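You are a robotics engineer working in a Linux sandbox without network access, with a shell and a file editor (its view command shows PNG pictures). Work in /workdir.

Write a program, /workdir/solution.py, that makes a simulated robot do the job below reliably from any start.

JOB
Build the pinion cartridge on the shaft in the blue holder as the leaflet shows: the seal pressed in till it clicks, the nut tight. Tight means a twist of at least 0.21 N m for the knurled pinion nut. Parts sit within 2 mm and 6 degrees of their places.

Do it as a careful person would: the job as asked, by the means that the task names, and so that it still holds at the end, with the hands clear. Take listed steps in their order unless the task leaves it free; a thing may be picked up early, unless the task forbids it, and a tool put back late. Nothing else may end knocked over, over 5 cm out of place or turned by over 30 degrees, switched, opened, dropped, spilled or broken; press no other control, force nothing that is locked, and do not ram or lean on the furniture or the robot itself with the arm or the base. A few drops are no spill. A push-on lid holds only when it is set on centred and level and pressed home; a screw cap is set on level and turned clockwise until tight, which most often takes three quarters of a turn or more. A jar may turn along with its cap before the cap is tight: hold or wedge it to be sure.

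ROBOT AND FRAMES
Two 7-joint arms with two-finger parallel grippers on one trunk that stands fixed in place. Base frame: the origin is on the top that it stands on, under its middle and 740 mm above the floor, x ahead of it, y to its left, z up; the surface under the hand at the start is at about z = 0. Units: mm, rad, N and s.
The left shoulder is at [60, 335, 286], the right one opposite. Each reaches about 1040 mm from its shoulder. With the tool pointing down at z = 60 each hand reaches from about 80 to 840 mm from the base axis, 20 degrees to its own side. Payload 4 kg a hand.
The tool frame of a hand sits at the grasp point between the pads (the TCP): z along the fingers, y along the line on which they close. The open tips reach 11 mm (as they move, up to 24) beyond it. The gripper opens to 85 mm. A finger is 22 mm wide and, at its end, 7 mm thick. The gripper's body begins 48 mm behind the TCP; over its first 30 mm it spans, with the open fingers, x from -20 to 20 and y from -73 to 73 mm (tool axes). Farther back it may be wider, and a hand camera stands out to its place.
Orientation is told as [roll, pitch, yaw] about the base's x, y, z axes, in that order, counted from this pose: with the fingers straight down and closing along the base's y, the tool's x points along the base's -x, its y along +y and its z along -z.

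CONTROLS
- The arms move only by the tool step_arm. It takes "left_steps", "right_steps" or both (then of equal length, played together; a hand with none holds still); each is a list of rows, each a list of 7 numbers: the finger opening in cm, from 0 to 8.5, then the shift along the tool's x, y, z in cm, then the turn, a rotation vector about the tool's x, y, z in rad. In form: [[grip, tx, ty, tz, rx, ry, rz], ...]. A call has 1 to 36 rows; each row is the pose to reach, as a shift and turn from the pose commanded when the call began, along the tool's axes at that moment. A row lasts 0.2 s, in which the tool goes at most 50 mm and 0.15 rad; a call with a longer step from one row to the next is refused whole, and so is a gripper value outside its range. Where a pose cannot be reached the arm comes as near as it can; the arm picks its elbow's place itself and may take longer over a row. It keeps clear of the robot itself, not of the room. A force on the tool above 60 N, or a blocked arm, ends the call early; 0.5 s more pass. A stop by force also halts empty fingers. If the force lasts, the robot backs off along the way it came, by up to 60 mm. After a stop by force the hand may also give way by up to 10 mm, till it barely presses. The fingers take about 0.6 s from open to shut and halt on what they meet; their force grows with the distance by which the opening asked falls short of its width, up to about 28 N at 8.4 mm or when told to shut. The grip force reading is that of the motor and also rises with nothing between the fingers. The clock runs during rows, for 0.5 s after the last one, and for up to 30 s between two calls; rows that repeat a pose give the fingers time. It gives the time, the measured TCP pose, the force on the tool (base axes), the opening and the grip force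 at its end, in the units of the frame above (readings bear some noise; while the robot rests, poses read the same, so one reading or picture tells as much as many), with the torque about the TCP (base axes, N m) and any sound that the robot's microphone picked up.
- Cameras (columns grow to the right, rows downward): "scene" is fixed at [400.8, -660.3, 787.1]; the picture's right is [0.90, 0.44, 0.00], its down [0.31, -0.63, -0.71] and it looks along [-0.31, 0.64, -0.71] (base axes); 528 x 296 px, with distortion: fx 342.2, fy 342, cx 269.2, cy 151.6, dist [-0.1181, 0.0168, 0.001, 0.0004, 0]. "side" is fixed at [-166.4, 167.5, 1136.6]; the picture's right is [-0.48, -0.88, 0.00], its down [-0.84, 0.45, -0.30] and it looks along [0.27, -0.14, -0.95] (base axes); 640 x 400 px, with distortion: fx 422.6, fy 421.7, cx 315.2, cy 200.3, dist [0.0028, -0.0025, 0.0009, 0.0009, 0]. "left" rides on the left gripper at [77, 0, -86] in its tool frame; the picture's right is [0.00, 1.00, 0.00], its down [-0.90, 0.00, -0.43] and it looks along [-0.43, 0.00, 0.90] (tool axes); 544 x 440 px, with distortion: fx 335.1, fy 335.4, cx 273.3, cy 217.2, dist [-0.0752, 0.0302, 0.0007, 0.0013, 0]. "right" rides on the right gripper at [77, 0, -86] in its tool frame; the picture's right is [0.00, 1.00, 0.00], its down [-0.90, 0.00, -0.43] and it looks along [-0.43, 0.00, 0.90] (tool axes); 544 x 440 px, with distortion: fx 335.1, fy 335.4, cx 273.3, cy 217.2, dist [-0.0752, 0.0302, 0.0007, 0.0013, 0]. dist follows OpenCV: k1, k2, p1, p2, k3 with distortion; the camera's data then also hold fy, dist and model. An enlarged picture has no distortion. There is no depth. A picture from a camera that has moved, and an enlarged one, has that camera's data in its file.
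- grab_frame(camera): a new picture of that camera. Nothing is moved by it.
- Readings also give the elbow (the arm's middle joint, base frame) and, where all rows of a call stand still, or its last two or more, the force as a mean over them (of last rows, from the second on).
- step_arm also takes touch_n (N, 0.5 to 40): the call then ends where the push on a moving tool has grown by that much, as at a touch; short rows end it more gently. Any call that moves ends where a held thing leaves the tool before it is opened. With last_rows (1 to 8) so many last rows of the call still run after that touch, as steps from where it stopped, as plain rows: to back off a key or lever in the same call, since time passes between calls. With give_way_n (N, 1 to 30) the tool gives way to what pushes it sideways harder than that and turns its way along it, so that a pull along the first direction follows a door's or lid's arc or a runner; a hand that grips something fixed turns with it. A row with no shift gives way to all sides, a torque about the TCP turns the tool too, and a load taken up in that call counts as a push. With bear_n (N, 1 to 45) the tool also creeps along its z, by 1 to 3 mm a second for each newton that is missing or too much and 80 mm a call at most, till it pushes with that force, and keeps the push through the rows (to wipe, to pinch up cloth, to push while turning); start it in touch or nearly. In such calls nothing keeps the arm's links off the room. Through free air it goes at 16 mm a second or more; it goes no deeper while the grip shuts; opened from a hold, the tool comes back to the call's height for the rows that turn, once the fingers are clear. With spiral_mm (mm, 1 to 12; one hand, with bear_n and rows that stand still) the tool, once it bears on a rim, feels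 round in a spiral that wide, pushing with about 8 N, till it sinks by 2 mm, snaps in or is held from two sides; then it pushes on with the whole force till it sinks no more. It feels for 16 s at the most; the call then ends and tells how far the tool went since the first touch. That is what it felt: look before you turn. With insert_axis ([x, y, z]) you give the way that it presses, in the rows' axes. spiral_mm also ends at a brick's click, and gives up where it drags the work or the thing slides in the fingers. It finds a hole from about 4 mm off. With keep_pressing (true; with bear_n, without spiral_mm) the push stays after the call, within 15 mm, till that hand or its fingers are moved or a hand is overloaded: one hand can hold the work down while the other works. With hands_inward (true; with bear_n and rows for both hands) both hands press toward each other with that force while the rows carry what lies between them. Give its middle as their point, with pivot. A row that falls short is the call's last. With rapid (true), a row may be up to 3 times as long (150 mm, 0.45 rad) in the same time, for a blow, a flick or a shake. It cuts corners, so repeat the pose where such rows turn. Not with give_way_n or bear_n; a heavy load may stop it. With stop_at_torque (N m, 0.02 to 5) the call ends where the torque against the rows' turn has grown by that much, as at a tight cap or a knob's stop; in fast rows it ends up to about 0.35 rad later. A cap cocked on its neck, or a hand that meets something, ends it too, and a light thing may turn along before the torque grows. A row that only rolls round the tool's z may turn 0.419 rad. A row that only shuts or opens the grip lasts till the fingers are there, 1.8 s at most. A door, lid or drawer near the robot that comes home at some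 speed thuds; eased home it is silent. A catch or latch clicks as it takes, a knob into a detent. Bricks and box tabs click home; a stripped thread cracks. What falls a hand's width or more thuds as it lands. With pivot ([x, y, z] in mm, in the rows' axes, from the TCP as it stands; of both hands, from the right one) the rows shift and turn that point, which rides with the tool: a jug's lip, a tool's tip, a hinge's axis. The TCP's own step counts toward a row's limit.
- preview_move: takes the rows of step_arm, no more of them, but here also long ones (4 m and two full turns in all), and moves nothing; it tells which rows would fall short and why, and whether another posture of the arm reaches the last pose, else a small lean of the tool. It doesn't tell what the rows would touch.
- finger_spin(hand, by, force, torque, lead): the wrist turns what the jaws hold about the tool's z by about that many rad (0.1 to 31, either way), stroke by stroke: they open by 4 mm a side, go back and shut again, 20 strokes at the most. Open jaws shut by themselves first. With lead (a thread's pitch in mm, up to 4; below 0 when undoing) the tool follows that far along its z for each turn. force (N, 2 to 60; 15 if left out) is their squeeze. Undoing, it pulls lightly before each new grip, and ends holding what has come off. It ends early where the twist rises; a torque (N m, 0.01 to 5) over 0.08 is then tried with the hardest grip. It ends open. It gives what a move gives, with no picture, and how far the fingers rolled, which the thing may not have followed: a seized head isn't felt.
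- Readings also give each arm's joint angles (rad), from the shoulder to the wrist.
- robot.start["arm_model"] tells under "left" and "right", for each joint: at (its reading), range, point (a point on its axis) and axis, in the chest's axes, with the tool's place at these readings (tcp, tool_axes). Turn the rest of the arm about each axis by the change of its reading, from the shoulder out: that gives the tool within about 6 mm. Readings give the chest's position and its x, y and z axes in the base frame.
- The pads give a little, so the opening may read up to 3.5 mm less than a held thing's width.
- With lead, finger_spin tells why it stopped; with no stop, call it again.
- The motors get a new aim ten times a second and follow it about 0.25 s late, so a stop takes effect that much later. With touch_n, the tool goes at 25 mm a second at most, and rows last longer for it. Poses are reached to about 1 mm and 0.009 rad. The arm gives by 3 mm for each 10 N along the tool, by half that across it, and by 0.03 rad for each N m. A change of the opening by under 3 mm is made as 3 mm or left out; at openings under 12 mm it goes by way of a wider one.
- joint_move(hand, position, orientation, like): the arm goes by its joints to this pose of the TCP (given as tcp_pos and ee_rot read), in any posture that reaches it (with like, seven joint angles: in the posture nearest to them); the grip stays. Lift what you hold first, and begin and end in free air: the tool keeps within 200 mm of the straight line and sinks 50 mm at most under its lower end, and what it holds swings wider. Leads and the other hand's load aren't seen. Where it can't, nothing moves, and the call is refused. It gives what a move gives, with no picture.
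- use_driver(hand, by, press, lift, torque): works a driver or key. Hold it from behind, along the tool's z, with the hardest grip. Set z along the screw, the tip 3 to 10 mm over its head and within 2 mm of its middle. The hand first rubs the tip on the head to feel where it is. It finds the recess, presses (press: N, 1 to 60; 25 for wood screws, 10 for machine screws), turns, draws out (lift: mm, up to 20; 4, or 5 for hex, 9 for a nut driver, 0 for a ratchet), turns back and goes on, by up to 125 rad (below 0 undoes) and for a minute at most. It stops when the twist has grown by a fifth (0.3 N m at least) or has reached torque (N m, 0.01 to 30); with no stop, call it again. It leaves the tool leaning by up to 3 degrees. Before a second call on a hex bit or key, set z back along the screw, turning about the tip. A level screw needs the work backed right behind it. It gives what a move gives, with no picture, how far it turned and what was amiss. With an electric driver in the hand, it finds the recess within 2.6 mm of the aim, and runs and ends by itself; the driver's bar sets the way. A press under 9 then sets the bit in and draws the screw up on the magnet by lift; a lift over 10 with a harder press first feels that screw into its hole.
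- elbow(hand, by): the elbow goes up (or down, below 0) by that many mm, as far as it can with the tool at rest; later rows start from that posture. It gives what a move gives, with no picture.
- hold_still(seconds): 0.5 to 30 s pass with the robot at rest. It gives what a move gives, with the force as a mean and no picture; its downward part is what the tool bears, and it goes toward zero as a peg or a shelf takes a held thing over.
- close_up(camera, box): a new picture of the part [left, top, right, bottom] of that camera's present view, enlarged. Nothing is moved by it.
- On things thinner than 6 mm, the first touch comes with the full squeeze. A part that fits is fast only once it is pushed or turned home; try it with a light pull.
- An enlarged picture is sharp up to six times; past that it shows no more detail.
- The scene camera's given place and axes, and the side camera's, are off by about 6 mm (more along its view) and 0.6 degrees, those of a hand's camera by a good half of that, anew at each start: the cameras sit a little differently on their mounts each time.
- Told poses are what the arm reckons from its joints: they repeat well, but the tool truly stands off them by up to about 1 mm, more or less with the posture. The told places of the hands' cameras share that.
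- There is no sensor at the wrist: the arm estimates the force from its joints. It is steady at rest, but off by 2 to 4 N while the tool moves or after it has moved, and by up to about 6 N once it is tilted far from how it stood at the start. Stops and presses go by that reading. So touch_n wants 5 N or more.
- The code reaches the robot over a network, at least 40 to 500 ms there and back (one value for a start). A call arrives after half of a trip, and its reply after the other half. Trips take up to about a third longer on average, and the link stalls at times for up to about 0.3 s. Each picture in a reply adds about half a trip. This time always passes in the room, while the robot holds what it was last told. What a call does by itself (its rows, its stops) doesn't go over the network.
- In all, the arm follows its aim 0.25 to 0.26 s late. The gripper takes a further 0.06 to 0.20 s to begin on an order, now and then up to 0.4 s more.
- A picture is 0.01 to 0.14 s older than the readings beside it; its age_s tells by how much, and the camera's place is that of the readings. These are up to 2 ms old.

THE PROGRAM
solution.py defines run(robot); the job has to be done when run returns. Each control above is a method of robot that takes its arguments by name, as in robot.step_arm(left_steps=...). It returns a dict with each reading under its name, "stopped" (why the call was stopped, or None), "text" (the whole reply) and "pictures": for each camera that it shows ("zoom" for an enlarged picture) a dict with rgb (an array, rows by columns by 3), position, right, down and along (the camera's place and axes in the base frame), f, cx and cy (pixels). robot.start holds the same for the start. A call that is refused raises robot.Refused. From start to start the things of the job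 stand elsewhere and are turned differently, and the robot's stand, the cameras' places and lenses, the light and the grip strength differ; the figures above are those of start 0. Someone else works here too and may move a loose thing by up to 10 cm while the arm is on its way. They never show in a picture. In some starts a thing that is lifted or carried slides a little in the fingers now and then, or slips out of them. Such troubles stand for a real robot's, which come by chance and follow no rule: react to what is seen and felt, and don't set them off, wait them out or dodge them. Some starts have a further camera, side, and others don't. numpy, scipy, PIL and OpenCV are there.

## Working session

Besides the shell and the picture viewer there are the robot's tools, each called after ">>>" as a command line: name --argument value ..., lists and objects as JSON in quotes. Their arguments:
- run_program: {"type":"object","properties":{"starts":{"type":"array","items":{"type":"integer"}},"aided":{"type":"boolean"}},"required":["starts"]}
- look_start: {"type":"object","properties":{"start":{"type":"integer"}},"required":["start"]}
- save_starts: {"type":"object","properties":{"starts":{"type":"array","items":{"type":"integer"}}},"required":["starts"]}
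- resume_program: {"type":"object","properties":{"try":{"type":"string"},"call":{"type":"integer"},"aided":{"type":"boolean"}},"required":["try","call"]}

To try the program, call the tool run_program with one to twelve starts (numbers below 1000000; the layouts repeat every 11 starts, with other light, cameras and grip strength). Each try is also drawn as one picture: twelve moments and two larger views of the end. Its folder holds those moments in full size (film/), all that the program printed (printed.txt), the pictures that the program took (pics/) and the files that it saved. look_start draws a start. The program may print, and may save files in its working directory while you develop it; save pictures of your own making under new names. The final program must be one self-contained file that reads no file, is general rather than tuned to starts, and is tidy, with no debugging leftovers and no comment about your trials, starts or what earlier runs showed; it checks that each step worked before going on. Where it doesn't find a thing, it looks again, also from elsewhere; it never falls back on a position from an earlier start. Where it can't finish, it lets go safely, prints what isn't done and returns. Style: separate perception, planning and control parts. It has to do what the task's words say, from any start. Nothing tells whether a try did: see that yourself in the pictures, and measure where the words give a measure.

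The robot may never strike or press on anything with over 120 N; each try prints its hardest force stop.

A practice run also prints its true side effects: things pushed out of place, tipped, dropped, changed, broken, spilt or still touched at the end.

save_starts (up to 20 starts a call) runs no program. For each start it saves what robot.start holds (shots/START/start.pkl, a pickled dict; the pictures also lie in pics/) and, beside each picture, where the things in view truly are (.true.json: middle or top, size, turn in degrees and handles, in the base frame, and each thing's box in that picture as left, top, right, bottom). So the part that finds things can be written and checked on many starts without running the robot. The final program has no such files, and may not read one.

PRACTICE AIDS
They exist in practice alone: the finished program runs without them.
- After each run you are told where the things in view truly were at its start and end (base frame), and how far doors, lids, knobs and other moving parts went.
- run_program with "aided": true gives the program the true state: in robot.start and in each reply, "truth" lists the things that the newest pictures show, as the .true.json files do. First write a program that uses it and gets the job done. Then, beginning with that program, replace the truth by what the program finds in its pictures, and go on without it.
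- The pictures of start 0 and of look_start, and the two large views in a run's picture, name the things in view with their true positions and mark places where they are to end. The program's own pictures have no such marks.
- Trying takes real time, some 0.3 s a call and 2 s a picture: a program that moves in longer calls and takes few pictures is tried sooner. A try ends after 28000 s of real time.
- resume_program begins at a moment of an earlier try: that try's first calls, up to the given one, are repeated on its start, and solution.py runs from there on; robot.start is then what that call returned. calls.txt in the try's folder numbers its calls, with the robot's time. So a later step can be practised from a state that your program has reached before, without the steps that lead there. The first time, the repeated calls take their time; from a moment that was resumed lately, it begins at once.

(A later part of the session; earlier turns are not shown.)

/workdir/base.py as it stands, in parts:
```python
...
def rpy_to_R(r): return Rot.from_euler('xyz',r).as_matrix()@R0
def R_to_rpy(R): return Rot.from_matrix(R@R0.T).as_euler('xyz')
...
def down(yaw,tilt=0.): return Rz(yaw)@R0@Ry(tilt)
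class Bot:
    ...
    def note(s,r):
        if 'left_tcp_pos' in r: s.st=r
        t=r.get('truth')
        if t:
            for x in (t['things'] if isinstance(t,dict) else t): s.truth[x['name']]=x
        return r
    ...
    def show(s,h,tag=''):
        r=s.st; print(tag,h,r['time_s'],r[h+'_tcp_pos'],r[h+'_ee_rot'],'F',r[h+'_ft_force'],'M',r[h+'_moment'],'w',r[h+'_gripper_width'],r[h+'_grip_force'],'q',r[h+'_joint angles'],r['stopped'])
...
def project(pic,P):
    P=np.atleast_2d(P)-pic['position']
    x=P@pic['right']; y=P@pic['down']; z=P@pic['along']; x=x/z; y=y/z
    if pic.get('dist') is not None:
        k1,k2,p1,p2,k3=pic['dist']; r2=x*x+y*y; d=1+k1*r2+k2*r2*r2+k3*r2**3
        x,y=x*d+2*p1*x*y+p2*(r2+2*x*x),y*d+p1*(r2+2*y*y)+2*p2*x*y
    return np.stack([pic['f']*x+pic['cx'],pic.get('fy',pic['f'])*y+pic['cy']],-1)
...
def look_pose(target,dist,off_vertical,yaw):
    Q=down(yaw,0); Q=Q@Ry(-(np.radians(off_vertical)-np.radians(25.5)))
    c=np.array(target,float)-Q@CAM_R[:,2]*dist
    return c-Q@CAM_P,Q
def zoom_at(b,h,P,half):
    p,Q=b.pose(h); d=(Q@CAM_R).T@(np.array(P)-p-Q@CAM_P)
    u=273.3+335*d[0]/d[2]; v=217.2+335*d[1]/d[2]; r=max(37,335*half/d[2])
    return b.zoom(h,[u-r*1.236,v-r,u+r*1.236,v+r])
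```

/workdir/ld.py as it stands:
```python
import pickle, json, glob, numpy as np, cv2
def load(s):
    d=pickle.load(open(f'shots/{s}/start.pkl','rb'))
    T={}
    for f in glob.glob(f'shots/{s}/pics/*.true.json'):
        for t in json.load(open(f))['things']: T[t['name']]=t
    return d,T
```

>>> run_program --starts '[0]' --aided true

```text
start 0: the program crashed; ended at 36 s after 51 calls; force stops 0; side effects: none; picture: runs/005_start0/film.png
truly, at the start (base frame, mm): brass depth shim middle [57.0, 237.0, 16.0], turned -101.0 degrees; large bearing cone middle [201.0, 56.0, 8.0], turned -56.0 degrees; large bearing cup middle [142.0, 145.0, 7.0], turned -68.0 degrees; black spacer sleeve middle [163.0, 240.0, 11.0], turned -126.0 degrees; red bearing cage middle [319.0, 92.0, 30.0], turned -87.0 degrees; small bearing cup middle [164.0, -121.0, 6.0], turned -93.0 degrees; small bearing cone middle [151.0, -262.0, 8.0], turned -102.0 degrees; black oil slinger middle [45.0, 176.0, 16.0], turned -101.0 degrees; splined drive flange middle [255.0, -227.0, 13.0], turned -62.0 degrees; pinion washer middle [33.0, 119.0, 17.0], turned -101.0 degrees; green oil seal middle [90.0, -81.0, 6.0], turned -75.0 degrees; knurled pinion nut middle [158.0, -329.0, 8.0], turned -62.0 degrees; pinion leaflet middle [514.0, -67.0, 133.0], turned -84.0 degrees; pinion shaft middle [180.0, -30.0, 70.0], turned -90.0 degrees; white tray middle [305.0, 585.0, 13.0], turned -90.0 degrees
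truly, at the end (base frame, mm): brass depth shim middle [57.0, 237.0, 16.0], turned -101.0 degrees; large bearing cone middle [201.0, 56.0, 8.0], turned -56.0 degrees; large bearing cup middle [142.0, 145.0, 7.0], turned -68.0 degrees; black spacer sleeve middle [163.0, 240.0, 11.0], turned -126.0 degrees; red bearing cage middle [319.0, 92.0, 30.0], turned -87.0 degrees; small bearing cup middle [164.0, -121.0, 6.0], turned -93.0 degrees; small bearing cone middle [151.0, -262.0, 8.0], turned -102.0 degrees; black oil slinger middle [45.0, 176.0, 16.0], turned -101.0 degrees; splined drive flange middle [255.0, -227.0, 13.0], turned -62.0 degrees; pinion washer middle [33.0, 119.0, 17.0], turned -101.0 degrees; green oil seal middle [90.0, -81.0, 6.0], turned -75.0 degrees; knurled pinion nut middle [158.0, -329.0, 8.0], turned -62.0 degrees; pinion shaft middle [180.0, -30.0, 70.0], turned -90.0 degrees; shim board middle [45.0, 176.0, 8.0], turned -101.0 degrees; white tray middle [305.0, 585.0, 13.0], turned -90.0 degrees; pinion leaflet middle [514.0, -67.0, 133.0], turned -84.0 degrees
ight 25.1 [153.0, 1.0, 163.3] [0.01, -0.42, 1.555] F [-1.9, -1.1, -0.4] M [0.09, -0.27, -0.13] w 85.1 0.0 q [3.061, -0.45, 1.637, 2.454, 1.033, 0.401, 2.461] None
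brass depth shim right 26.7 [151.3, 2.5, 163.9] [0.01, -0.42, 1.555] F [-1.6, -1.6, -0.2] M [0.15, -0.19, -0.13] w 85.1 0.0 q [3.068, -0.449, 1.635, 2.45, 1.028, 0.405, 2.457] None
black oil slinger right 28.4 [151.4, 2.5, 163.8] [0.01, -0.42, 1.555] F [-1.6, -1.7, -0.2] M [0.16, -0.19, -0.14] w 85.1 0.0 q [3.067, -0.449, 1.635, 2.45, 1.028, 0.405, 2.457] None
black oil slinger right 30.1 [134.0, 2.2, 167.5] [0.007, -0.447, 1.564] F [-0.6, -1.4, -0.8] M [0.27, -0.03, -0.12] w 85.1 0.0 q [3.063, -0.34, 1.651, 2.485, 0.939, 0.29, 2.512] None
pinion washer right 31.9 [132.7, 2.5, 169.4] [0.01, -0.44, 1.562] F [-0.5, -1.1, -0.7] M [0.1, -0.18, -0.07] w 85.1 0.0 q [3.058, -0.339, 1.637, 2.475, 0.885, 0.305, 2.557] None
pinion washer right 34.0 [105.2, -8.8, 170.3] [0.005, -0.452, 1.564] F [0.3, -1.0, -0.2] M [0.13, -0.04, 0.08] w 85.1 0.0 q [3.028, -0.309, 1.499, 2.532, 1.014, 0.304, 2.314] None
red bearing cage right 36.4 [121.7, -1.6, 173.9] [0.012, -0.393, 1.564] F [-0.5, -0.5, -1.0] M [0.03, -0.16, -0.01] w 85.1 0.1 q [3.056, -0.265, 1.628, 2.442, 0.569, 0.342, 2.829] None
Traceback (most recent call last):
  File "solution.py", line 73, in run
    shots(h,n,T[n],half,[(250,5,1.57),(330,55,1.57)] if 'cage' not in n else [(270,5,1.57),(330,50,1.57)])
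    ~~~~~^^^^^^^^^^^^^^^^^^^^^^^^^^^^^^^^^^^^^^^^^^^^^^^^^^^^^^^^^^^^^^^^^^^^^^^^^^^^^^^^^^^^^^^^^^^^^^^^^
  File "solution.py", line 65, in shots
    out[(name,ov)]=zoom_at(b,h,P,half)
                   ~~~~~~~^^^^^^^^^^^^
  File "solution.py", line 56, in zoom_at
    return b.zoom(h,[u-r*1.236,v-r,u+r*1.236,v+r])
           ~~~~~~^^^^^^^^^^^^^^^^^^^^^^^^^^^^^^^^^
  File "solution.py", line 40, in zoom
    def zoom(s,c,box): return s.note(s.r.close_up(camera=c,box=[int(round(b)) for b in box]))['pictures']['zoom']
                                     ~~~~~~~~~~~~^^^^^^^^^^^^^^^^^^^^^^^^^^^^^^^^^^^^^^^^^^^
Refused: -43 is not a number from 0 to 544
```

```bash
cd /workdir; R=$(ls -d runs/* | tail -1); cut -c1-150 $R/printed.txt; ls $R . 
```

```text
shaft right 4.1 [247.6, -128.7, 220.4] [0.175, -0.515, 0.953] F [-0.9, -0.8, 0.5] M [0.13, -0.05, -0.01] w 85.1 0.0 q [1.766, -0.524, 0.946, 2.529, 0.
shafttop right 5.8 [245.9, -129.5, 221.2] [0.175, -0.515, 0.962] F [-1.4, -1.4, 0.7] M [0.18, -0.17, -0.1] w 85.1 0.0 q [1.765, -0.532, 0.939, 2.527, 
shaftlow right 7.5 [245.6, -130.7, 221.1] [0.174, -0.515, 0.979] F [-1.9, -1.6, 0.4] M [0.2, -0.18, -0.12] w 85.1 0.1 q [1.789, -0.555, 0.955, 2.525, 
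shaftabove right 10.4 [202.2, -52.3, 215.9] [0.002, -0.007, 1.389] F [-1.2, -0.7, 0.3] M [-0.05, -0.27, 0.01] w 85.1 0.0 q [3.058, -0.415, 1.663, 2.08
large bearing cone right 12.1 [202.2, -52.2, 215.9] [0.002, -0.009, 1.389] F [-1.4, -0.8, 0.2] M [-0.05, -0.3, 0.02] w 85.1 0.0 q [3.058, -0.415, 1.66
large bearing cone right 14.5 [201.3, -92.8, 173.5] [0.01, -0.394, 1.521] F [-0.6, 0.4, -1.8] M [0.0, -0.21, 0.0] w 85.1 0.0 q [2.508, -0.651, 1.234, 
large bearing cup right 16.6 [186.8, -28.1, 167.5] [0.0, -0.209, 1.536] F [-1.4, 0.0, 0.1] M [-0.04, -0.32, 0.01] w 85.1 0.0 q [3.058, -0.518, 1.623, 
large bearing cup right 19.3 [149.9, -16.9, 161.8] [0.011, -0.452, 1.562] F [-1.2, -0.4, 1.0] M [-0.11, -0.28, -0.13] w 85.1 0.1 q [3.058, -0.78, 1.33
black spacer sleeve right 21.7 [151.1, -2.0, 162.4] [0.007, -0.414, 1.566] F [-2.0, -0.7, 0.0] M [-0.01, -0.35, -0.24] w 85.1 0.0 q [3.061, -0.447, 1.
black spacer sleeve right 23.4 [153.0, 1.1, 163.4] [0.01, -0.42, 1.555] F [-1.9, -1.0, -0.5] M [0.09, -0.26, -0.12] w 85.1 0.1 q [3.061, -0.45, 1.637,
brass depth shim right 25.1 [153.0, 1.0, 163.3] [0.01, -0.42, 1.555] F [-1.9, -1.1, -0.4] M [0.09, -0.27, -0.13] w 85.1 0.0 q [3.061, -0.45, 1.637, 2.
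brass depth shim right 26.7 [151.3, 2.5, 163.9] [0.01, -0.42, 1.555] F [-1.6, -1.6, -0.2] M [0.15, -0.19, -0.13] w 85.1 0.0 q [3.068, -0.449, 1.635, 2
black oil slinger right 28.4 [151.4, 2.5, 163.8] [0.01, -0.42, 1.555] F [-1.6, -1.7, -0.2] M [0.16, -0.19, -0.14] w 85.1 0.0 q [3.067, -0.449, 1.635, 
black oil slinger right 30.1 [134.0, 2.2, 167.5] [0.007, -0.447, 1.564] F [-0.6, -1.4, -0.8] M [0.27, -0.03, -0.12] w 85.1 0.0 q [3.063, -0.34, 1.651,
pinion washer right 31.9 [132.7, 2.5, 169.4] [0.01, -0.44, 1.562] F [-0.5, -1.1, -0.7] M [0.1, -0.18, -0.07] w 85.1 0.0 q [3.058, -0.339, 1.637, 2.475
pinion washer right 34.0 [105.2, -8.8, 170.3] [0.005, -0.452, 1.564] F [0.3, -1.0, -0.2] M [0.13, -0.04, 0.08] w 85.1 0.0 q [3.028, -0.309, 1.499, 2.5
red bearing cage right 36.4 [121.7, -1.6, 173.9] [0.012, -0.393, 1.564] F [-0.5, -0.5, -1.0] M [0.03, -0.16, -0.01] w 85.1 0.1 q [3.056, -0.265, 1.628
Traceback (most recent call last):
  File "solution.py", line 73, in run
    shots(h,n,T[n],half,[(250,5,1.57),(330,55,1.57)] if 'cage' not in n else [(270,5,1.57),(330,50,1.57)])
    ~~~~~^^^^^^^^^^^^^^^^^^^^^^^^^^^^^^^^^^^^^^^^^^^^^^^^^^^^^^^^^^^^^^^^^^^^^^^^^^^^^^^^^^^^^^^^^^^^^^^^^
  File "solution.py", line 65, in shots
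    out[(name,ov)]=zoom_at(b,h,P,half)
                   ~~~~~~~^^^^^^^^^^^^
  File "solution.py", line 56, in zoom_at
    return b.zoom(h,[u-r*1.236,v-r,u+r*1.236,v+r])
           ~~~~~~^^^^^^^^^^^^^^^^^^^^^^^^^^^^^^^^^
  File "solution.py", line 40, in zoom
    def zoom(s,c,box): return s.note(s.r.close_up(camera=c,box=[int(round(b)) for b in box]))['pictures']['zoom']
                                     ~~~~~~~~~~~~^^^^^^^^^^^^^^^^^^^^^^^^^^^^^^^^^^^^^^^^^^^
Refused: -43 is not a number from 0 to 544
.:
base.py
ld.py
m.png
pics
runs
shots
solution.py
start0

runs/005_start0:
calls.txt
film
film.png
pics
printed.txt
solution.py
```

```bash
cd /workdir; cat > t1.py <<'E'
from ld import *; from base import *
np.set_printoptions(precision=3,suppress=True,linewidth=150)
def fk_all(m,q):
    R=np.eye(3); t=np.zeros(3); pts=[]; axs=[]
    for a,p,q0,qq in zip(m['axis'],m['point'],m['at'],q):
        a=np.array(a); a=a/np.linalg.norm(a); p=np.array(p)
        pts.append(R@p+t); axs.append(R@a)
        Q=Rot.from_rotvec(a*(qq-q0)).as_matrix()
        t=t+R@(p-Q@p); R=R@Q
    return np.array(pts),np.array(axs),R@np.array(m['tcp'])+t,R@np.array(m['tool_axes']).T
for s in (0,3):
  d,T=load(s)
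  for h in('left','right'):
    P,A,t,R=fk_all(d['arm_model'][h],np.zeros(7))
    print(s,h); print(np.hstack([P,A])); print(t,R.T.ravel())
E
python3 t1.py
```

```text
0 left
[[  60.     330.    -128.3      0.       0.      -1.   ]
 [  60.026  335.4      0.       0.       1.       0.   ]
 [  59.943  341.765  210.376   -0.      -0.       1.   ]
 [  59.959  335.363  420.788   -0.       1.      -0.   ]
 [  59.952  329.014  629.226   -0.       0.       1.   ]
 [  59.962  328.834  735.161   -0.       1.      -0.   ]
 [  59.97   328.68   902.561   -0.      -0.       1.   ]]
[  60.042  328.719 1044.661] [-1. -0. -0.  0. -1. -0. -0. -0.  1.]
0 right
[[  60.    -330.    -128.3      0.       0.       1.   ]
 [  60.019 -335.376   -0.      -0.       1.       0.   ]
 [  60.035 -341.768  210.416   -0.      -0.      -1.   ]
 [  60.041 -335.358  420.811   -0.       1.       0.   ]
 [  60.02  -328.973  629.191    0.       0.      -1.   ]
 [  60.014 -328.876  735.146   -0.       1.       0.   ]
 [  60.065 -328.688  902.647   -0.       0.      -1.   ]]
[  60.062 -328.704 1044.648] [-1.  0.  0. -0. -1. -0.  0. -0.  1.]
3 left
[[  60.     330.    -128.3      0.       0.      -1.   ]
 [  60.016  335.36    -0.      -0.       1.       0.   ]
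 [  60.013  341.797  210.415   -0.      -0.       1.   ]
 [  59.985  335.379  420.728   -0.       1.      -0.   ]
 [  59.973  329.015  629.183   -0.      -0.       1.   ]
 [  59.888  328.833  735.163   -0.       1.      -0.   ]
 [  59.883  328.666  902.663   -0.       0.       1.   ]]
[  59.857  328.604 1044.663] [-1. -0. -0.  0. -1.  0. -0.  0.  1.]
3 right
[[  60.    -330.    -128.3      0.       0.       1.   ]
 [  60.027 -335.408    0.      -0.       1.       0.   ]
 [  60.036 -341.688  210.447   -0.      -0.      -1.   ]
 [  60.129 -335.37   420.785    0.       1.      -0.   ]
 [  60.205 -328.946  629.193   -0.       0.      -1.   ]
 [  60.137 -328.823  735.082   -0.       1.       0.   ]
 [  60.116 -328.587  902.582   -0.      -0.      -1.   ]]
[  60.136 -328.582 1044.582] [-1.  0.  0. -0. -1.  0.  0.  0.  1.]
```

>>> save_starts --starts '[11,12,13,14,15,16,17,18,19,20,21]'

```text
shots/11: start.pkl, pics/000_scene.true.json, pics/000_right.true.json, pics/000_left.true.json, pics/000_side.true.json
shots/12: start.pkl, pics/000_scene.true.json, pics/000_right.true.json, pics/000_left.true.json, pics/000_side.true.json
shots/13: start.pkl, pics/000_scene.true.json, pics/000_right.true.json, pics/000_left.true.json, pics/000_side.true.json
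shots/14: start.pkl, pics/000_scene.true.json, pics/000_right.true.json, pics/000_left.true.json, pics/000_side.true.json
shots/15: start.pkl, pics/000_scene.true.json, pics/000_right.true.json, pics/000_left.true.json, pics/000_side.true.json
shots/16: start.pkl, pics/000_scene.true.json, pics/000_right.true.json, pics/000_left.true.json, pics/000_side.true.json
shots/17: start.pkl, pics/000_scene.true.json, pics/000_right.true.json, pics/000_left.true.json, pics/000_side.true.json
shots/18: start.pkl, pics/000_scene.true.json, pics/000_right.true.json, pics/000_left.true.json, pics/000_side.true.json
shots/19: start.pkl, pics/000_scene.true.json, pics/000_right.true.json, pics/000_left.true.json, pics/000_side.true.json
shots/20: start.pkl, pics/000_scene.true.json, pics/000_right.true.json, pics/000_left.true.json, pics/000_side.true.json
shots/21: start.pkl, pics/000_scene.true.json, pics/000_right.true.json, pics/000_left.true.json, pics/000_side.true.json
```

```bash
cd /workdir; python3 -c "
from ld import *
for s in range(11):
  for k in (s,s+11):
    d,T=load(k)
    print(k,list(d['pictures']),d['left_tcp_pos'],d['right_tcp_pos'],d['pictures']['scene']['position'],[T.get(n,{}).get('centre') for n in ('pinion shaft','red bearing cage','pinion leaflet','white tray')])
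"
```

```text
0 ['scene', 'right', 'left', 'side'] [394.7, 487.4, 374.7] [376.9, 5.2, 326.8] [ 400.8 -660.3  787.1] [[180.0, -30.0, 70.0], [319.0, 92.0, 30.0], [514.0, -67.0, 133.0], [305.0, 585.0, 13.0]]
11 ['scene', 'right', 'left', 'side'] [437.3, 435.1, 335.7] [374.7, 33.7, 296.9] [-352.8  409.7  971.4] [[180.0, -30.0, 70.0], [319.0, 92.0, 30.0], [514.0, -67.0, 133.0], [305.0, 585.0, 13.0]]
1 ['scene', 'right', 'left', 'side'] [457.7, -44.2, 369.0] [445.6, -463.6, 284.2] [-167.4 -866.8  948.3] [[180.0, -430.0, 70.0], [251.0, -283.0, 30.0], [506.0, -463.0, 133.0], None]
12 ['scene', 'right', 'left', 'side'] [457.5, -43.1, 381.2] [413.4, -575.8, 345.1] [  490.2 -1012.    792.4] [[180.0, -430.0, 70.0], [251.0, -283.0, 30.0], [506.0, -463.0, 133.0], None]
2 ['scene', 'right', 'left', 'side'] [369.2, -70.8, 356.7] [492.1, -520.2, 279.7] [750.6 409.3 726.7] [[120.0, -20.0, 70.0], [-5.0, -131.0, 30.0], None, None]
13 ['scene', 'right', 'left', 'side'] [456.4, -53.9, 381.8] [400.2, -421.7, 334.6] [570.  455.4 764.2] [None, [-5.0, -131.0, 30.0], None, None]
3 ['scene', 'right', 'left', 'side'] [537.2, 81.3, 297.1] [394.3, -372.9, 318.8] [-173.1  178.3  876.1] [None, [101.0, -188.0, 30.0], None, None]
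14 ['scene', 'right', 'left', 'side'] [537.6, 81.1, 331.1] [358.6, -288.1, 336.0] [-155.1  339.6  835.2] [None, [101.0, -188.0, 30.0], None, None]
4 ['scene', 'right', 'left', 'side'] [450.6, -88.8, 326.4] [352.4, -518.6, 348.5] [-639.5  401.7 1428.3] [[180.0, -330.0, 70.0], [242.0, -213.0, 30.0], [458.0, -408.0, 133.0], None]
15 ['scene', 'right', 'left', 'side'] [458.0, -46.8, 382.1] [371.6, -476.2, 350.4] [-480.1  190.9  618.5] [[180.0, -330.0, 70.0], [241.0, -213.0, 30.0], [458.0, -408.0, 133.0], None]
5 ['scene', 'right', 'left', 'side'] [364.5, 94.6, 353.1] [453.0, -300.1, 344.6] [544.1 637.3 717.9] [[120.0, 30.0, 70.0], [-6.0, -107.0, 30.0], None, None]
16 ['scene', 'right', 'left', 'side'] [435.4, 148.2, 346.2] [451.8, -302.1, 327.6] [ 419.4 -640.4  732.4] [None, [-6.0, -107.0, 30.0], None, None]
6 ['scene', 'right', 'left', 'side'] [459.7, 15.5, 375.8] [424.5, -453.5, 299.8] [ 598.  -484.   900.2] [None, [58.0, -151.0, 30.0], None, None]
17 ['scene', 'right', 'left', 'side'] [542.2, 32.6, 292.7] [483.9, -416.1, 287.9] [ 663.9 -445.5  889.2] [None, [58.0, -151.0, 30.0], None, None]
7 ['scene', 'right', 'left', 'side'] [460.2, -8.6, 364.0] [417.1, -626.1, 274.4] [ 829.7 -711.5  716.4] [[170.0, -20.0, 70.0], [56.0, -189.0, 30.0], None, None]
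18 ['scene', 'right', 'left', 'side'] [455.6, -60.3, 381.5] [403.8, -479.5, 318.5] [546.1 583.6 693.8] [[170.0, -20.0, 70.0], [56.0, -189.0, 30.0], None, None]
8 ['scene', 'right', 'left', 'side'] [452.6, 80.1, 367.8] [470.3, -272.6, 329.1] [630.1 633.2 621.9] [None, [20.0, -148.0, 30.0], None, None]
19 ['scene', 'right', 'left', 'side'] [455.8, 59.0, 381.6] [457.2, -294.1, 292.9] [627.2 604.9 653. ] [None, [20.0, -148.0, 30.0], None, None]
9 ['scene', 'right', 'left', 'side'] [456.9, -51.4, 362.5] [383.9, -495.7, 306.1] [581.4 435.4 765.6] [None, [26.0, -227.0, 30.0], None, None]
20 ['scene', 'right', 'left', 'side'] [543.1, 12.8, 310.3] [443.1, -455.6, 283.6] [653.1 517.5 602.1] [None, [26.0, -227.0, 30.0], None, None]
10 ['scene', 'right', 'left', 'side'] [543.1, -22.0, 296.7] [419.1, -438.5, 300.0] [594.8 550.8 670.1] [None, [43.0, -132.0, 30.0], None, None]
21 ['scene', 'right', 'left', 'side'] [458.9, -22.9, 381.8] [387.9, -492.4, 344.9] [656.2 376.3 819. ] [[170.0, -20.0, 70.0], [43.0, -132.0, 30.0], None, None]
```

```bash
cd /workdir; cat > t2.py <<'E'
from ld import *; from base import *
def circ(c,r,z,n=40):
    a=np.linspace(0,2*np.pi,n); return np.stack([c[0]+r*np.cos(a),c[1]+r*np.sin(a),np.full(n,z)],-1)
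tiles=[]
for s,c in ((3,'side'),(8,'side'),(1,'side'),(0,'side'),(10,'side'),(3,'scene')):
    d,T=load(s); p=d['pictures'][c]; k=5
    u=project(p,[0,0,80])[0]; 
    x0,y0=int(u[0]-60),int(u[1]-65)
    im=cv2.warpAffine(p['rgb'][:,:,::-1],np.array([[k,0,-x0*k],[0,k,-y0*k]],float),(600,600),flags=cv2.INTER_CUBIC)
    def line(P,col): cv2.polylines(im,[((project(p,P)-[x0,y0])*k).round().astype(np.int32)],False,col,1)
    line(circ((0,0),45,0),(0,255,0)); line(circ((0,0),45,50),(0,255,0))
    line(np.array([[0,0,z] for z in range(0,400,20)]),(0,0,255))
    for z in (100,): line(np.array([[-100,0,z],[100,0,z]]),(255,0,255)); line(np.array([[0,-50,z],[0,50,z]]),(255,255,0)); line(circ((100,0),4,z),(255,0,255))
    tiles.append(im)
cv2.imwrite('m.png',np.vstack([np.hstack(tiles[:3]),np.hstack(tiles[3:])]))
E
python3 t2.py
```

```text
(no output)
```

View /workdir/m.png

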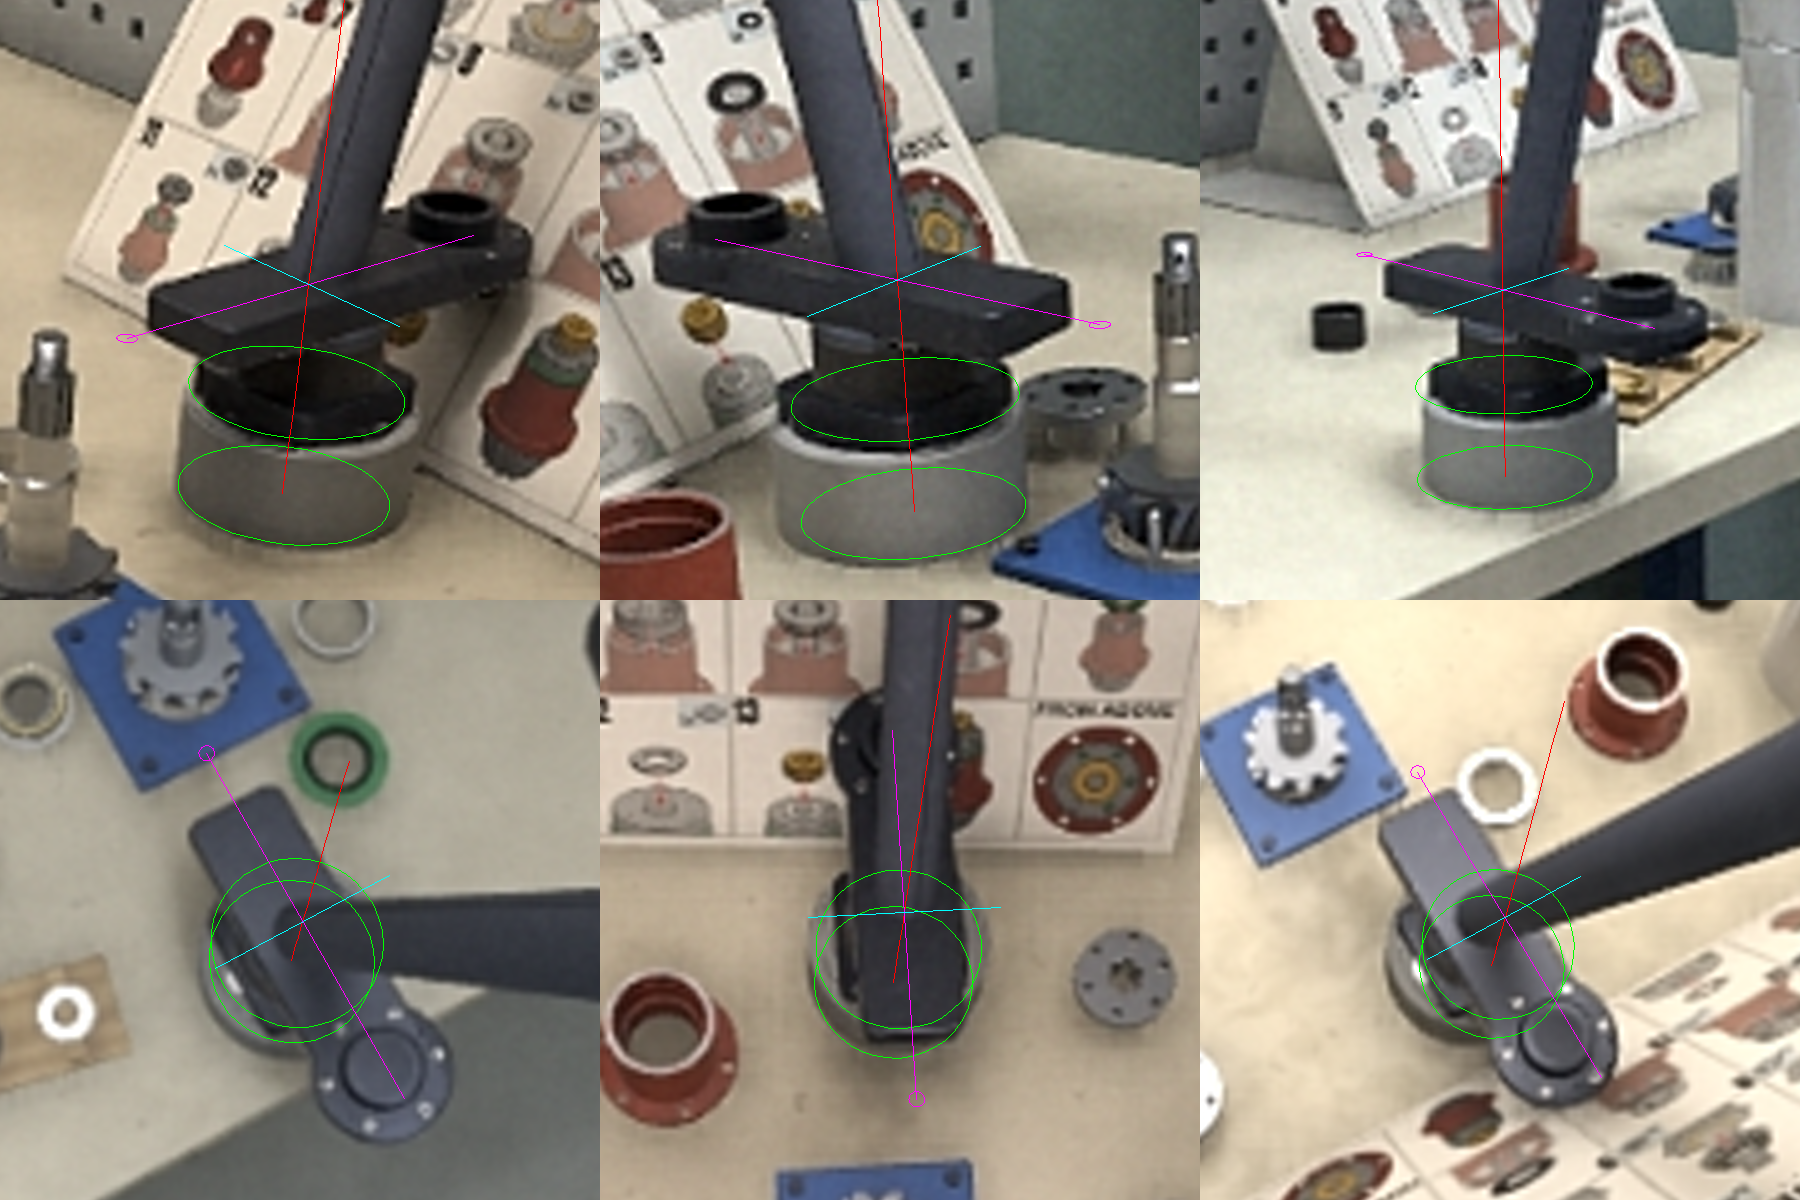

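```bash
cd /workdir; cat > t2.py <<'E'
from ld import *; from base import *
tiles=[]
for s,c,h in ((3,'side','left'),(2,'scene','left'),(7,'scene','left'),(8,'side','right'),(9,'side','left'),(10,'side','left')):
    d,T=load(s); p=d['pictures'][c]
    R=rpy_to_R(d[h+'_ee_rot']); t=np.array(d[h+'_tcp_pos'])
    W=lambda P: np.array(P)@R.T+t
    dist=np.linalg.norm(t-p['position']); k=600/(330*p['f']/dist)
    u=project(p,W([0,0,-100]))[0]
    x0,y0=(u[0]-300/k),(u[1]-300/k)
    im=cv2.warpAffine(p['rgb'][:,:,::-1],np.array([[k,0,-x0*k],[0,k,-y0*k]],float),(600,600),flags=cv2.INTER_CUBIC)
    im=(255*(im/255.)**.6).astype(np.uint8)
    def line(P,col): cv2.polylines(im,[((project(p,W(P))-[x0,y0])*k).round().astype(np.int32)],False,col,1)
    line([[0,0,0],[0,0,-310]],(0,0,255))
    for z in (0,-50,-100,-150,-200):
        line([[0,0,z],[100,0,z]],(255,0,255)); line([[0,0,z],[-100,0,z]],(255,0,0)); line([[0,-50,z],[0,50,z]],(255,255,0))
    tiles.append(im)
cv2.imwrite('m.png',np.vstack([np.hstack(tiles[:3]),np.hstack(tiles[3:])]))
E
python3 t2.py
```

```text
(no output)
```

View /workdir/m.png

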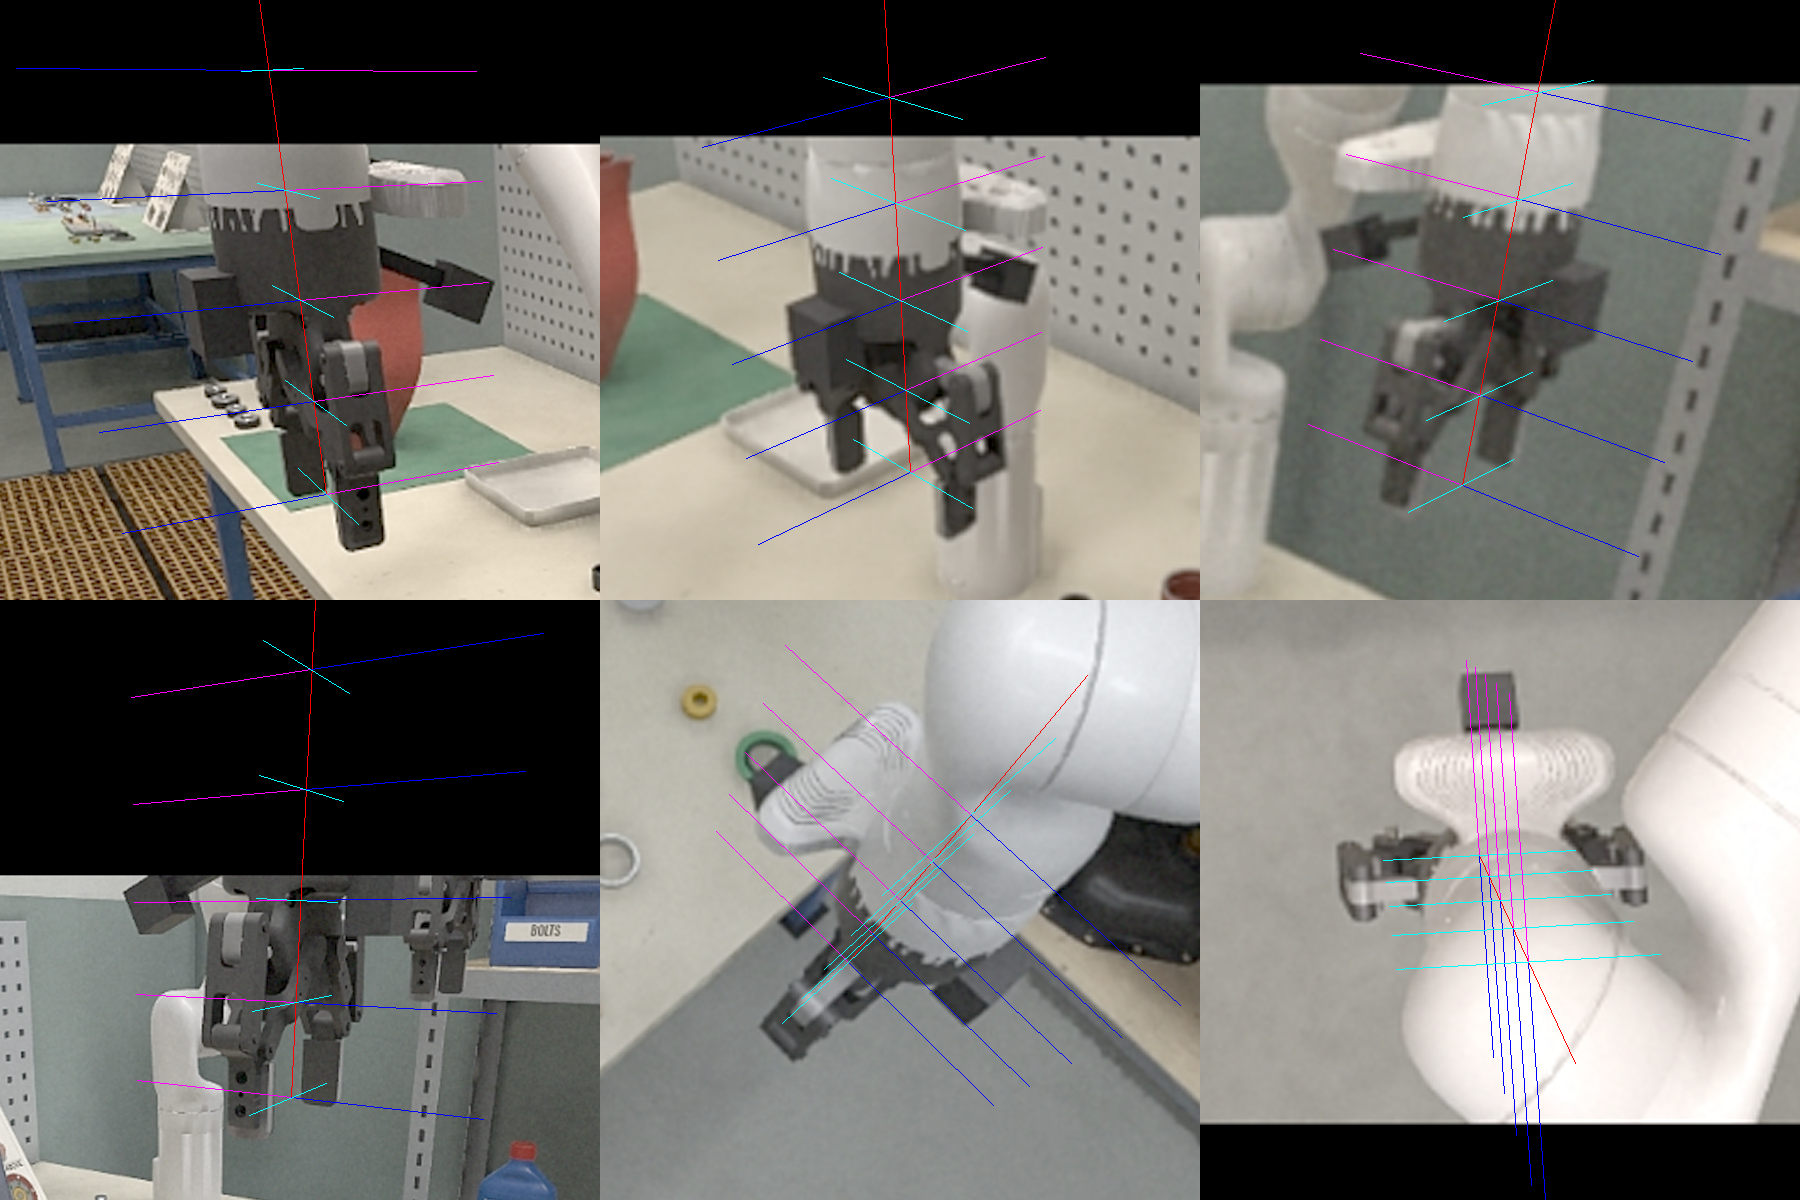

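```bash
mkdir -p /workdir/src; cd /workdir; cat > src/kin.py <<'E'
import numpy as np
from scipy.spatial.transform import Rotation
HANDS = ('left', 'right')
UP = np.array([0., 0., 1.])
TOOL_DOWN = np.diag([-1., 1., -1.])


def rot(vector):
    return Rotation.from_rotvec(vector).as_matrix()


def rotvec(matrix):
    return Rotation.from_matrix(matrix).as_rotvec()


def from_rpy(angles):
    return Rotation.from_euler('xyz', angles).as_matrix() @ TOOL_DOWN


def to_rpy(axes):
    return Rotation.from_matrix(axes @ TOOL_DOWN.T).as_euler('xyz')


def tool_axes(yaw, lean=0.0):
    """Fingers down, leaning about their closing line; a positive lean lifts the camera's side."""
    return rot([0, 0, yaw]) @ TOOL_DOWN @ rot([0, lean, 0])


def wrap(angle, period=2 * np.pi):
    return (angle + period / 2) % period - period / 2


def unit(vector):
    return vector / np.linalg.norm(vector, axis=-1, keepdims=True)


class Kinematics:
    """One arm as a product of turns about its joint axes; all methods take batches."""

    def __init__(self, model, chest):
        turn, shift = np.eye(3), np.array(chest, float)
        points, axes = [], []
        for axis, point, reading in zip(model['axis'], model['point'], model['at']):
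            axis, point = unit(np.array(axis)), np.array(point)
            points.append(turn @ point + shift)
            axes.append(turn @ axis)
            back = rot(-reading * axis)
            shift, turn = shift + turn @ (point - back @ point), turn @ back
        self.points, self.axes = np.array(points), np.array(axes)
        self.tcp = turn @ model['tcp'] + shift
        self.tool = Rotation.from_matrix(turn @ np.array(model['tool_axes']).T).as_matrix()
        self.low, self.high = np.array(model['range']).T
        self.signs = np.sign(self.axes.sum(1))
        self.cross = np.array([np.cross(np.eye(3), axis) for axis in self.axes])
        self.shoulder = np.append(self.points[0, :2], self.points[1, 2])
        self.upper, self.fore = np.diff(self.points[1::2, 2])
        self.hand = self.tcp[2] - self.points[5, 2]

    def forward(self, q):
        """Joint places (n, 7, 3), joint axes (n, 7, 3), TCP (n, 3) and tool axes (n, 3, 3)."""
        q = np.atleast_2d(q)
        turn, shift = np.tile(np.eye(3), (len(q), 1, 1)), np.zeros((len(q), 3))
        places, axes = np.empty((2, len(q), 7, 3))
        for j, (point, cross) in enumerate(zip(self.points, self.cross)):
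            places[:, j], axes[:, j] = turn @ point + shift, turn @ self.axes[j]
            angle = q[:, j, None, None]
            turn = turn @ (np.eye(3) + np.sin(angle) * cross + (1 - np.cos(angle)) * (cross @ cross))
            shift = places[:, j] - turn @ point
        return places, axes, turn @ self.tcp + shift, turn @ self.tool

    def solve(self, q, tcp, axes, rounds=4):
        """Postures near q for the poses given, and how many mm each one misses by."""
        q = np.array(np.atleast_2d(q))
        for done in range(rounds + 1):
            places, joint_axes, at, turned = self.forward(q)
            twist = np.cross(turned, axes + 0 * turned, axis=1).sum(2) / 2
            error = np.concatenate([tcp - at, 300 * twist], 1)
            if done == rounds:
                return q, np.linalg.norm(error, axis=1)
            jac = np.concatenate([np.cross(joint_axes, at[:, None] - places), 300 * joint_axes], 2)
            gram = jac.transpose(0, 2, 1) @ jac + 25 * np.eye(6)
            q += np.clip((jac @ np.linalg.solve(gram, error[..., None]))[..., 0], -0.4, 0.4)

    def seeds(self, tcp, axes, swivel, flip_shoulder, flip_wrist):
        """Closed-form postures that leave out the small sideways offsets of the links."""
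        reach = tcp - self.hand * axes[:, :, 2] - self.shoulder
        length = np.clip(np.linalg.norm(reach, axis=1), 150, self.upper + self.fore - 0.5)
        along = unit(reach)
        side = unit(np.cross(UP, along))
        out = np.cos(swivel)[:, None] * np.cross(along, side) + np.sin(swivel)[:, None] * side
        lift = np.arccos((self.upper ** 2 + length ** 2 - self.fore ** 2) / (2 * self.upper * length))
        bend = np.arccos((length ** 2 - self.upper ** 2 - self.fore ** 2) / (2 * self.upper * self.fore))
        z = np.cos(lift)[:, None] * along + np.sin(lift)[:, None] * out
        y = np.cross(out, along)
        upper = np.stack([np.cross(y, z), y, z], 2)
        wrist = (upper @ rot(bend[:, None] * [0, 1, 0])).transpose(0, 2, 1) @ axes @ self.tool.T

        def zyz(m, flip):
            sign = 1 - 2 * flip
            return [np.arctan2(sign * m[:, 1, 2], sign * m[:, 0, 2]), sign * np.arccos(np.clip(m[:, 2, 2], -1, 1)),
                    np.arctan2(sign * m[:, 2, 1], -sign * m[:, 2, 0])]
        return np.stack(zyz(upper, flip_shoulder) + [bend] + zyz(wrist, flip_wrist), 1) * self.signs

    def slack(self, q):
        """Angle left to the nearest joint limit."""
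        return np.minimum(q - self.low, self.high - q).min(-1)
E
cat > t3.py <<'E'
import sys; sys.path.insert(0,'src')
from ld import *; from kin import *
np.set_printoptions(precision=3,suppress=True,linewidth=170)
SH={0:(180,-30),1:(180,-430),4:(180,-330),2:(120,-20)}
for s in (1,4,2):
    d,T=load(s)
    K={h:Kinematics(d['arm_model'][h],d['chest position']) for h in HANDS}
    items=[(n,t['centre'][:2]+[t['foot_top_z'][1]+8]) for n,t in T.items() if n not in('pinion leaflet','white tray','shim board','pinion shaft')]
    items+=[('shaft%d'%z,list(SH[s])+[z]) for z in (60,90,120,145,170)]
    for n,c in items:
        out=[]
        for h in HANDS:
            k=K[h]; best=None
            for lean in np.radians(np.arange(0,50,2.5)):
                yaws=np.radians(np.arange(0,360,15)); A=np.array([tool_axes(y,l) for y in yaws for l in(lean,-lean)]); N=len(A)
                P=np.tile(np.array(c,float),(N,1))
                q=k.seeds(P,A,np.zeros(N),np.zeros(N),np.zeros(N)); q,e=k.solve(q,P,A)
                ok=(e<.5)&(k.slack(q)>.03)&(q[:,3]>.25)
                if ok.any(): best=np.degrees(lean); break
            out.append(best)
        print(s,n,c,out)
E
python3 t3.py | sed 's/np.float64//g'
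```

```text
1 large bearing cone [146.0, -348.0, 24.0] [(0.0), (32.5)]
1 large bearing cup [232.0, -185.0, 21.0] [(0.0), (5.0)]
1 black spacer sleeve [232.0, -91.0, 30.0] [(0.0), (0.0)]
1 red bearing cage [251.0, -283.0, 67.0] [(0.0), (7.499999999999999)]
1 small bearing cup [211.0, -522.0, 20.0] [(27.5), (2.5)]
1 small bearing cone [124.0, -670.0, 23.0] [None, (0.0)]
1 black oil slinger [49.0, -170.0, 25.0] [(0.0), (17.5)]
1 splined drive flange [265.0, -608.0, 33.0] [None, (0.0)]
1 green oil seal [57.0, -519.0, 21.0] [(25.0), (12.5)]
1 knurled pinion nut [4.0, -652.0, 24.0] [None, (0.0)]
1 shaft60 [180, -430, 60] [(10.0), (17.5)]
1 shaft90 [180, -430, 90] [(10.0), (14.999999999999998)]
1 shaft120 [180, -430, 120] [(10.0), (12.5)]
1 shaft145 [180, -430, 145] [(12.5), (7.499999999999999)]
1 shaft170 [180, -430, 170] [(12.5), (12.5)]
4 brass depth shim [57.0, -105.0, 24.0] [(0.0), (5.0)]
4 large bearing cone [140.0, -233.0, 24.0] [(0.0), (25.0)]
4 large bearing cup [246.0, -100.0, 21.0] [(0.0), (0.0)]
4 black spacer sleeve [271.0, 12.0, 30.0] [(0.0), (0.0)]
4 red bearing cage [242.0, -213.0, 67.0] [(0.0), (5.0)]
4 small bearing cup [246.0, -426.0, 20.0] [(10.0), (7.499999999999999)]
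4 small bearing cone [140.0, -547.0, 23.0] [(29.999999999999996), (5.0)]
4 black oil slinger [59.0, -167.0, 25.0] [(0.0), (17.5)]
4 splined drive flange [228.0, -523.0, 33.0] [(27.5), (0.0)]
4 pinion washer [61.0, -225.0, 26.0] [(0.0), (29.999999999999996)]
4 green oil seal [62.0, -436.0, 21.0] [(7.499999999999999), (29.999999999999996)]
4 knurled pinion nut [11.0, -598.0, 24.0] [(42.5), (0.0)]
4 shaft60 [180, -330, 60] [(0.0), (25.0)]
4 shaft90 [180, -330, 90] [(0.0), (22.5)]
4 shaft120 [180, -330, 120] [(0.0), (20.0)]
4 shaft145 [180, -330, 145] [(0.0), (14.999999999999998)]
4 shaft170 [180, -330, 170] [(0.0), (17.5)]
2 brass depth shim [223.0, -292.0, 24.0] [(0.0), (17.5)]
2 large bearing cone [250.0, -22.0, 24.0] [(0.0), (0.0)]
2 large bearing cup [138.0, -144.0, 21.0] [(0.0), (10.0)]
2 black spacer sleeve [52.0, -219.0, 30.0] [(0.0), (27.5)]
2 red bearing cage [-5.0, -131.0, 67.0] [(0.0), (5.0)]
2 small bearing cup [113.0, 74.0, 20.0] [(0.0), (0.0)]
2 small bearing cone [163.0, 234.0, 23.0] [(22.5), (0.0)]
2 black oil slinger [233.0, -230.0, 25.0] [(0.0), (10.0)]
2 splined drive flange [-16.0, 129.0, 33.0] [(7.499999999999999), (0.0)]
2 pinion washer [241.0, -173.0, 26.0] [(0.0), (2.5)]
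2 green oil seal [222.0, 143.0, 21.0] [(2.5), (0.0)]
2 knurled pinion nut [315.0, 121.0, 24.0] [(0.0), (0.0)]
2 shaft60 [120, -20, 60] [(0.0), (0.0)]
2 shaft90 [120, -20, 90] [(0.0), (0.0)]
2 shaft120 [120, -20, 120] [(0.0), (0.0)]
2 shaft145 [120, -20, 145] [(0.0), (0.0)]
2 shaft170 [120, -20, 170] [(0.0), (0.0)]
```

```bash
cd /workdir; cat src/kin.py base.py > solution.py; cat >> solution.py <<'E'
import pickle
def best_q(k,p,Q,qnow):
    sw=np.radians(np.arange(-40,41,10)); g=np.array([(s,a,c) for s in sw for a in(0,1) for c in (0,1)]); N=len(g)
    P=np.tile(p,(N,1)); A=np.tile(Q,(N,1,1))
    q,e=k.solve(k.seeds(P,A,g[:,0],g[:,1],g[:,2]),P,A)
    cost=np.abs(q-qnow).sum(1)*.2+np.abs(g[:,0])+100*((e>1)|(k.slack(q)<.08))
    return q[cost.argmin()],cost.min()
def run(robot):
    b=Bot(robot); out={}
    K={h:Kinematics(robot.start['arm_model'][h],robot.start['chest position']) for h in HANDS}
    T={k:np.array(v['centre']) for k,v in b.truth.items()}
    def jm(h,p,Q):
        q,c=best_q(K[h],np.array(p,float),Q,np.array(b.st[h+'_joint angles']))
        if c>50: print('no posture',h,p); return False
        t=time.time()
        try: b.note(robot.joint_move(hand=h,position=list(map(float,p)),orientation=list(map(float,R_to_rpy(Q))),like=list(map(float,q))))
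        except robot.Refused as e: print('refused',e); return False
        print('  want',np.round(p,1),q.round(2),round(time.time()-t,1)); b.show(h); return True
    def shots(h,name,P,half,views):
        for dist,ov,yaw in views:
            p,Q=look_pose(P,dist,ov,yaw)
            if jm(h,p,Q):
                t=time.time(); out[(name,ov)]=zoom_at(b,h,P,half); print('pic',round(time.time()-t,1))
    jm('right',[380,-400,380],down(0))
    h='left'
    jm(h,[300,200,330],down(-1.0))
    S=T['pinion shaft']
    shots(h,'shaft',S+[0,0,0],75,[(260,75,-1.57)])
    out['shafttop',75]=zoom_at(b,h,S+[0,0,38],28)
    out['shaftmid',75]=zoom_at(b,h,S+[0,0,0],28)
    out['shaftlow',75]=zoom_at(b,h,S+[0,0,-40],40)
    shots(h,'shaftabove',S+[0,0,50],20,[(190,10,-1.57)])
    for n,half in (('small bearing cup',30),('green oil seal',34),('splined drive flange',34),('small bearing cone',30),('knurled pinion nut',24)):
        yaw=-1.57 if n not in('green oil seal','small bearing cone') else -2.2
        shots(h,n,T[n],half,[(290,10,-1.57),(380,55,yaw if 'nut' not in n else -2.0)])
    jm(h,[300,200,330],down(-1.0)); jm(h,[380,450,380],down(0))
    h='right'
    jm(h,[300,-100,330],down(1.0))
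    for n,half in (('large bearing cone',30),('large bearing cup',30),('black spacer sleeve',24),('brass depth shim',30),('black oil slinger',30),('pinion washer',30),('red bearing cage',50)):
        yaw=2.4 if n in('large bearing cone','brass depth shim','black oil slinger','pinion washer') else 1.57
        if 'cone' in n: yaw=2.8
        shots(h,n,T[n],half,[(280,10,1.57),(350,55,yaw)])
    pickle.dump(out,open('geo1.pkl','wb'))
E
```

```text
(no output)
```

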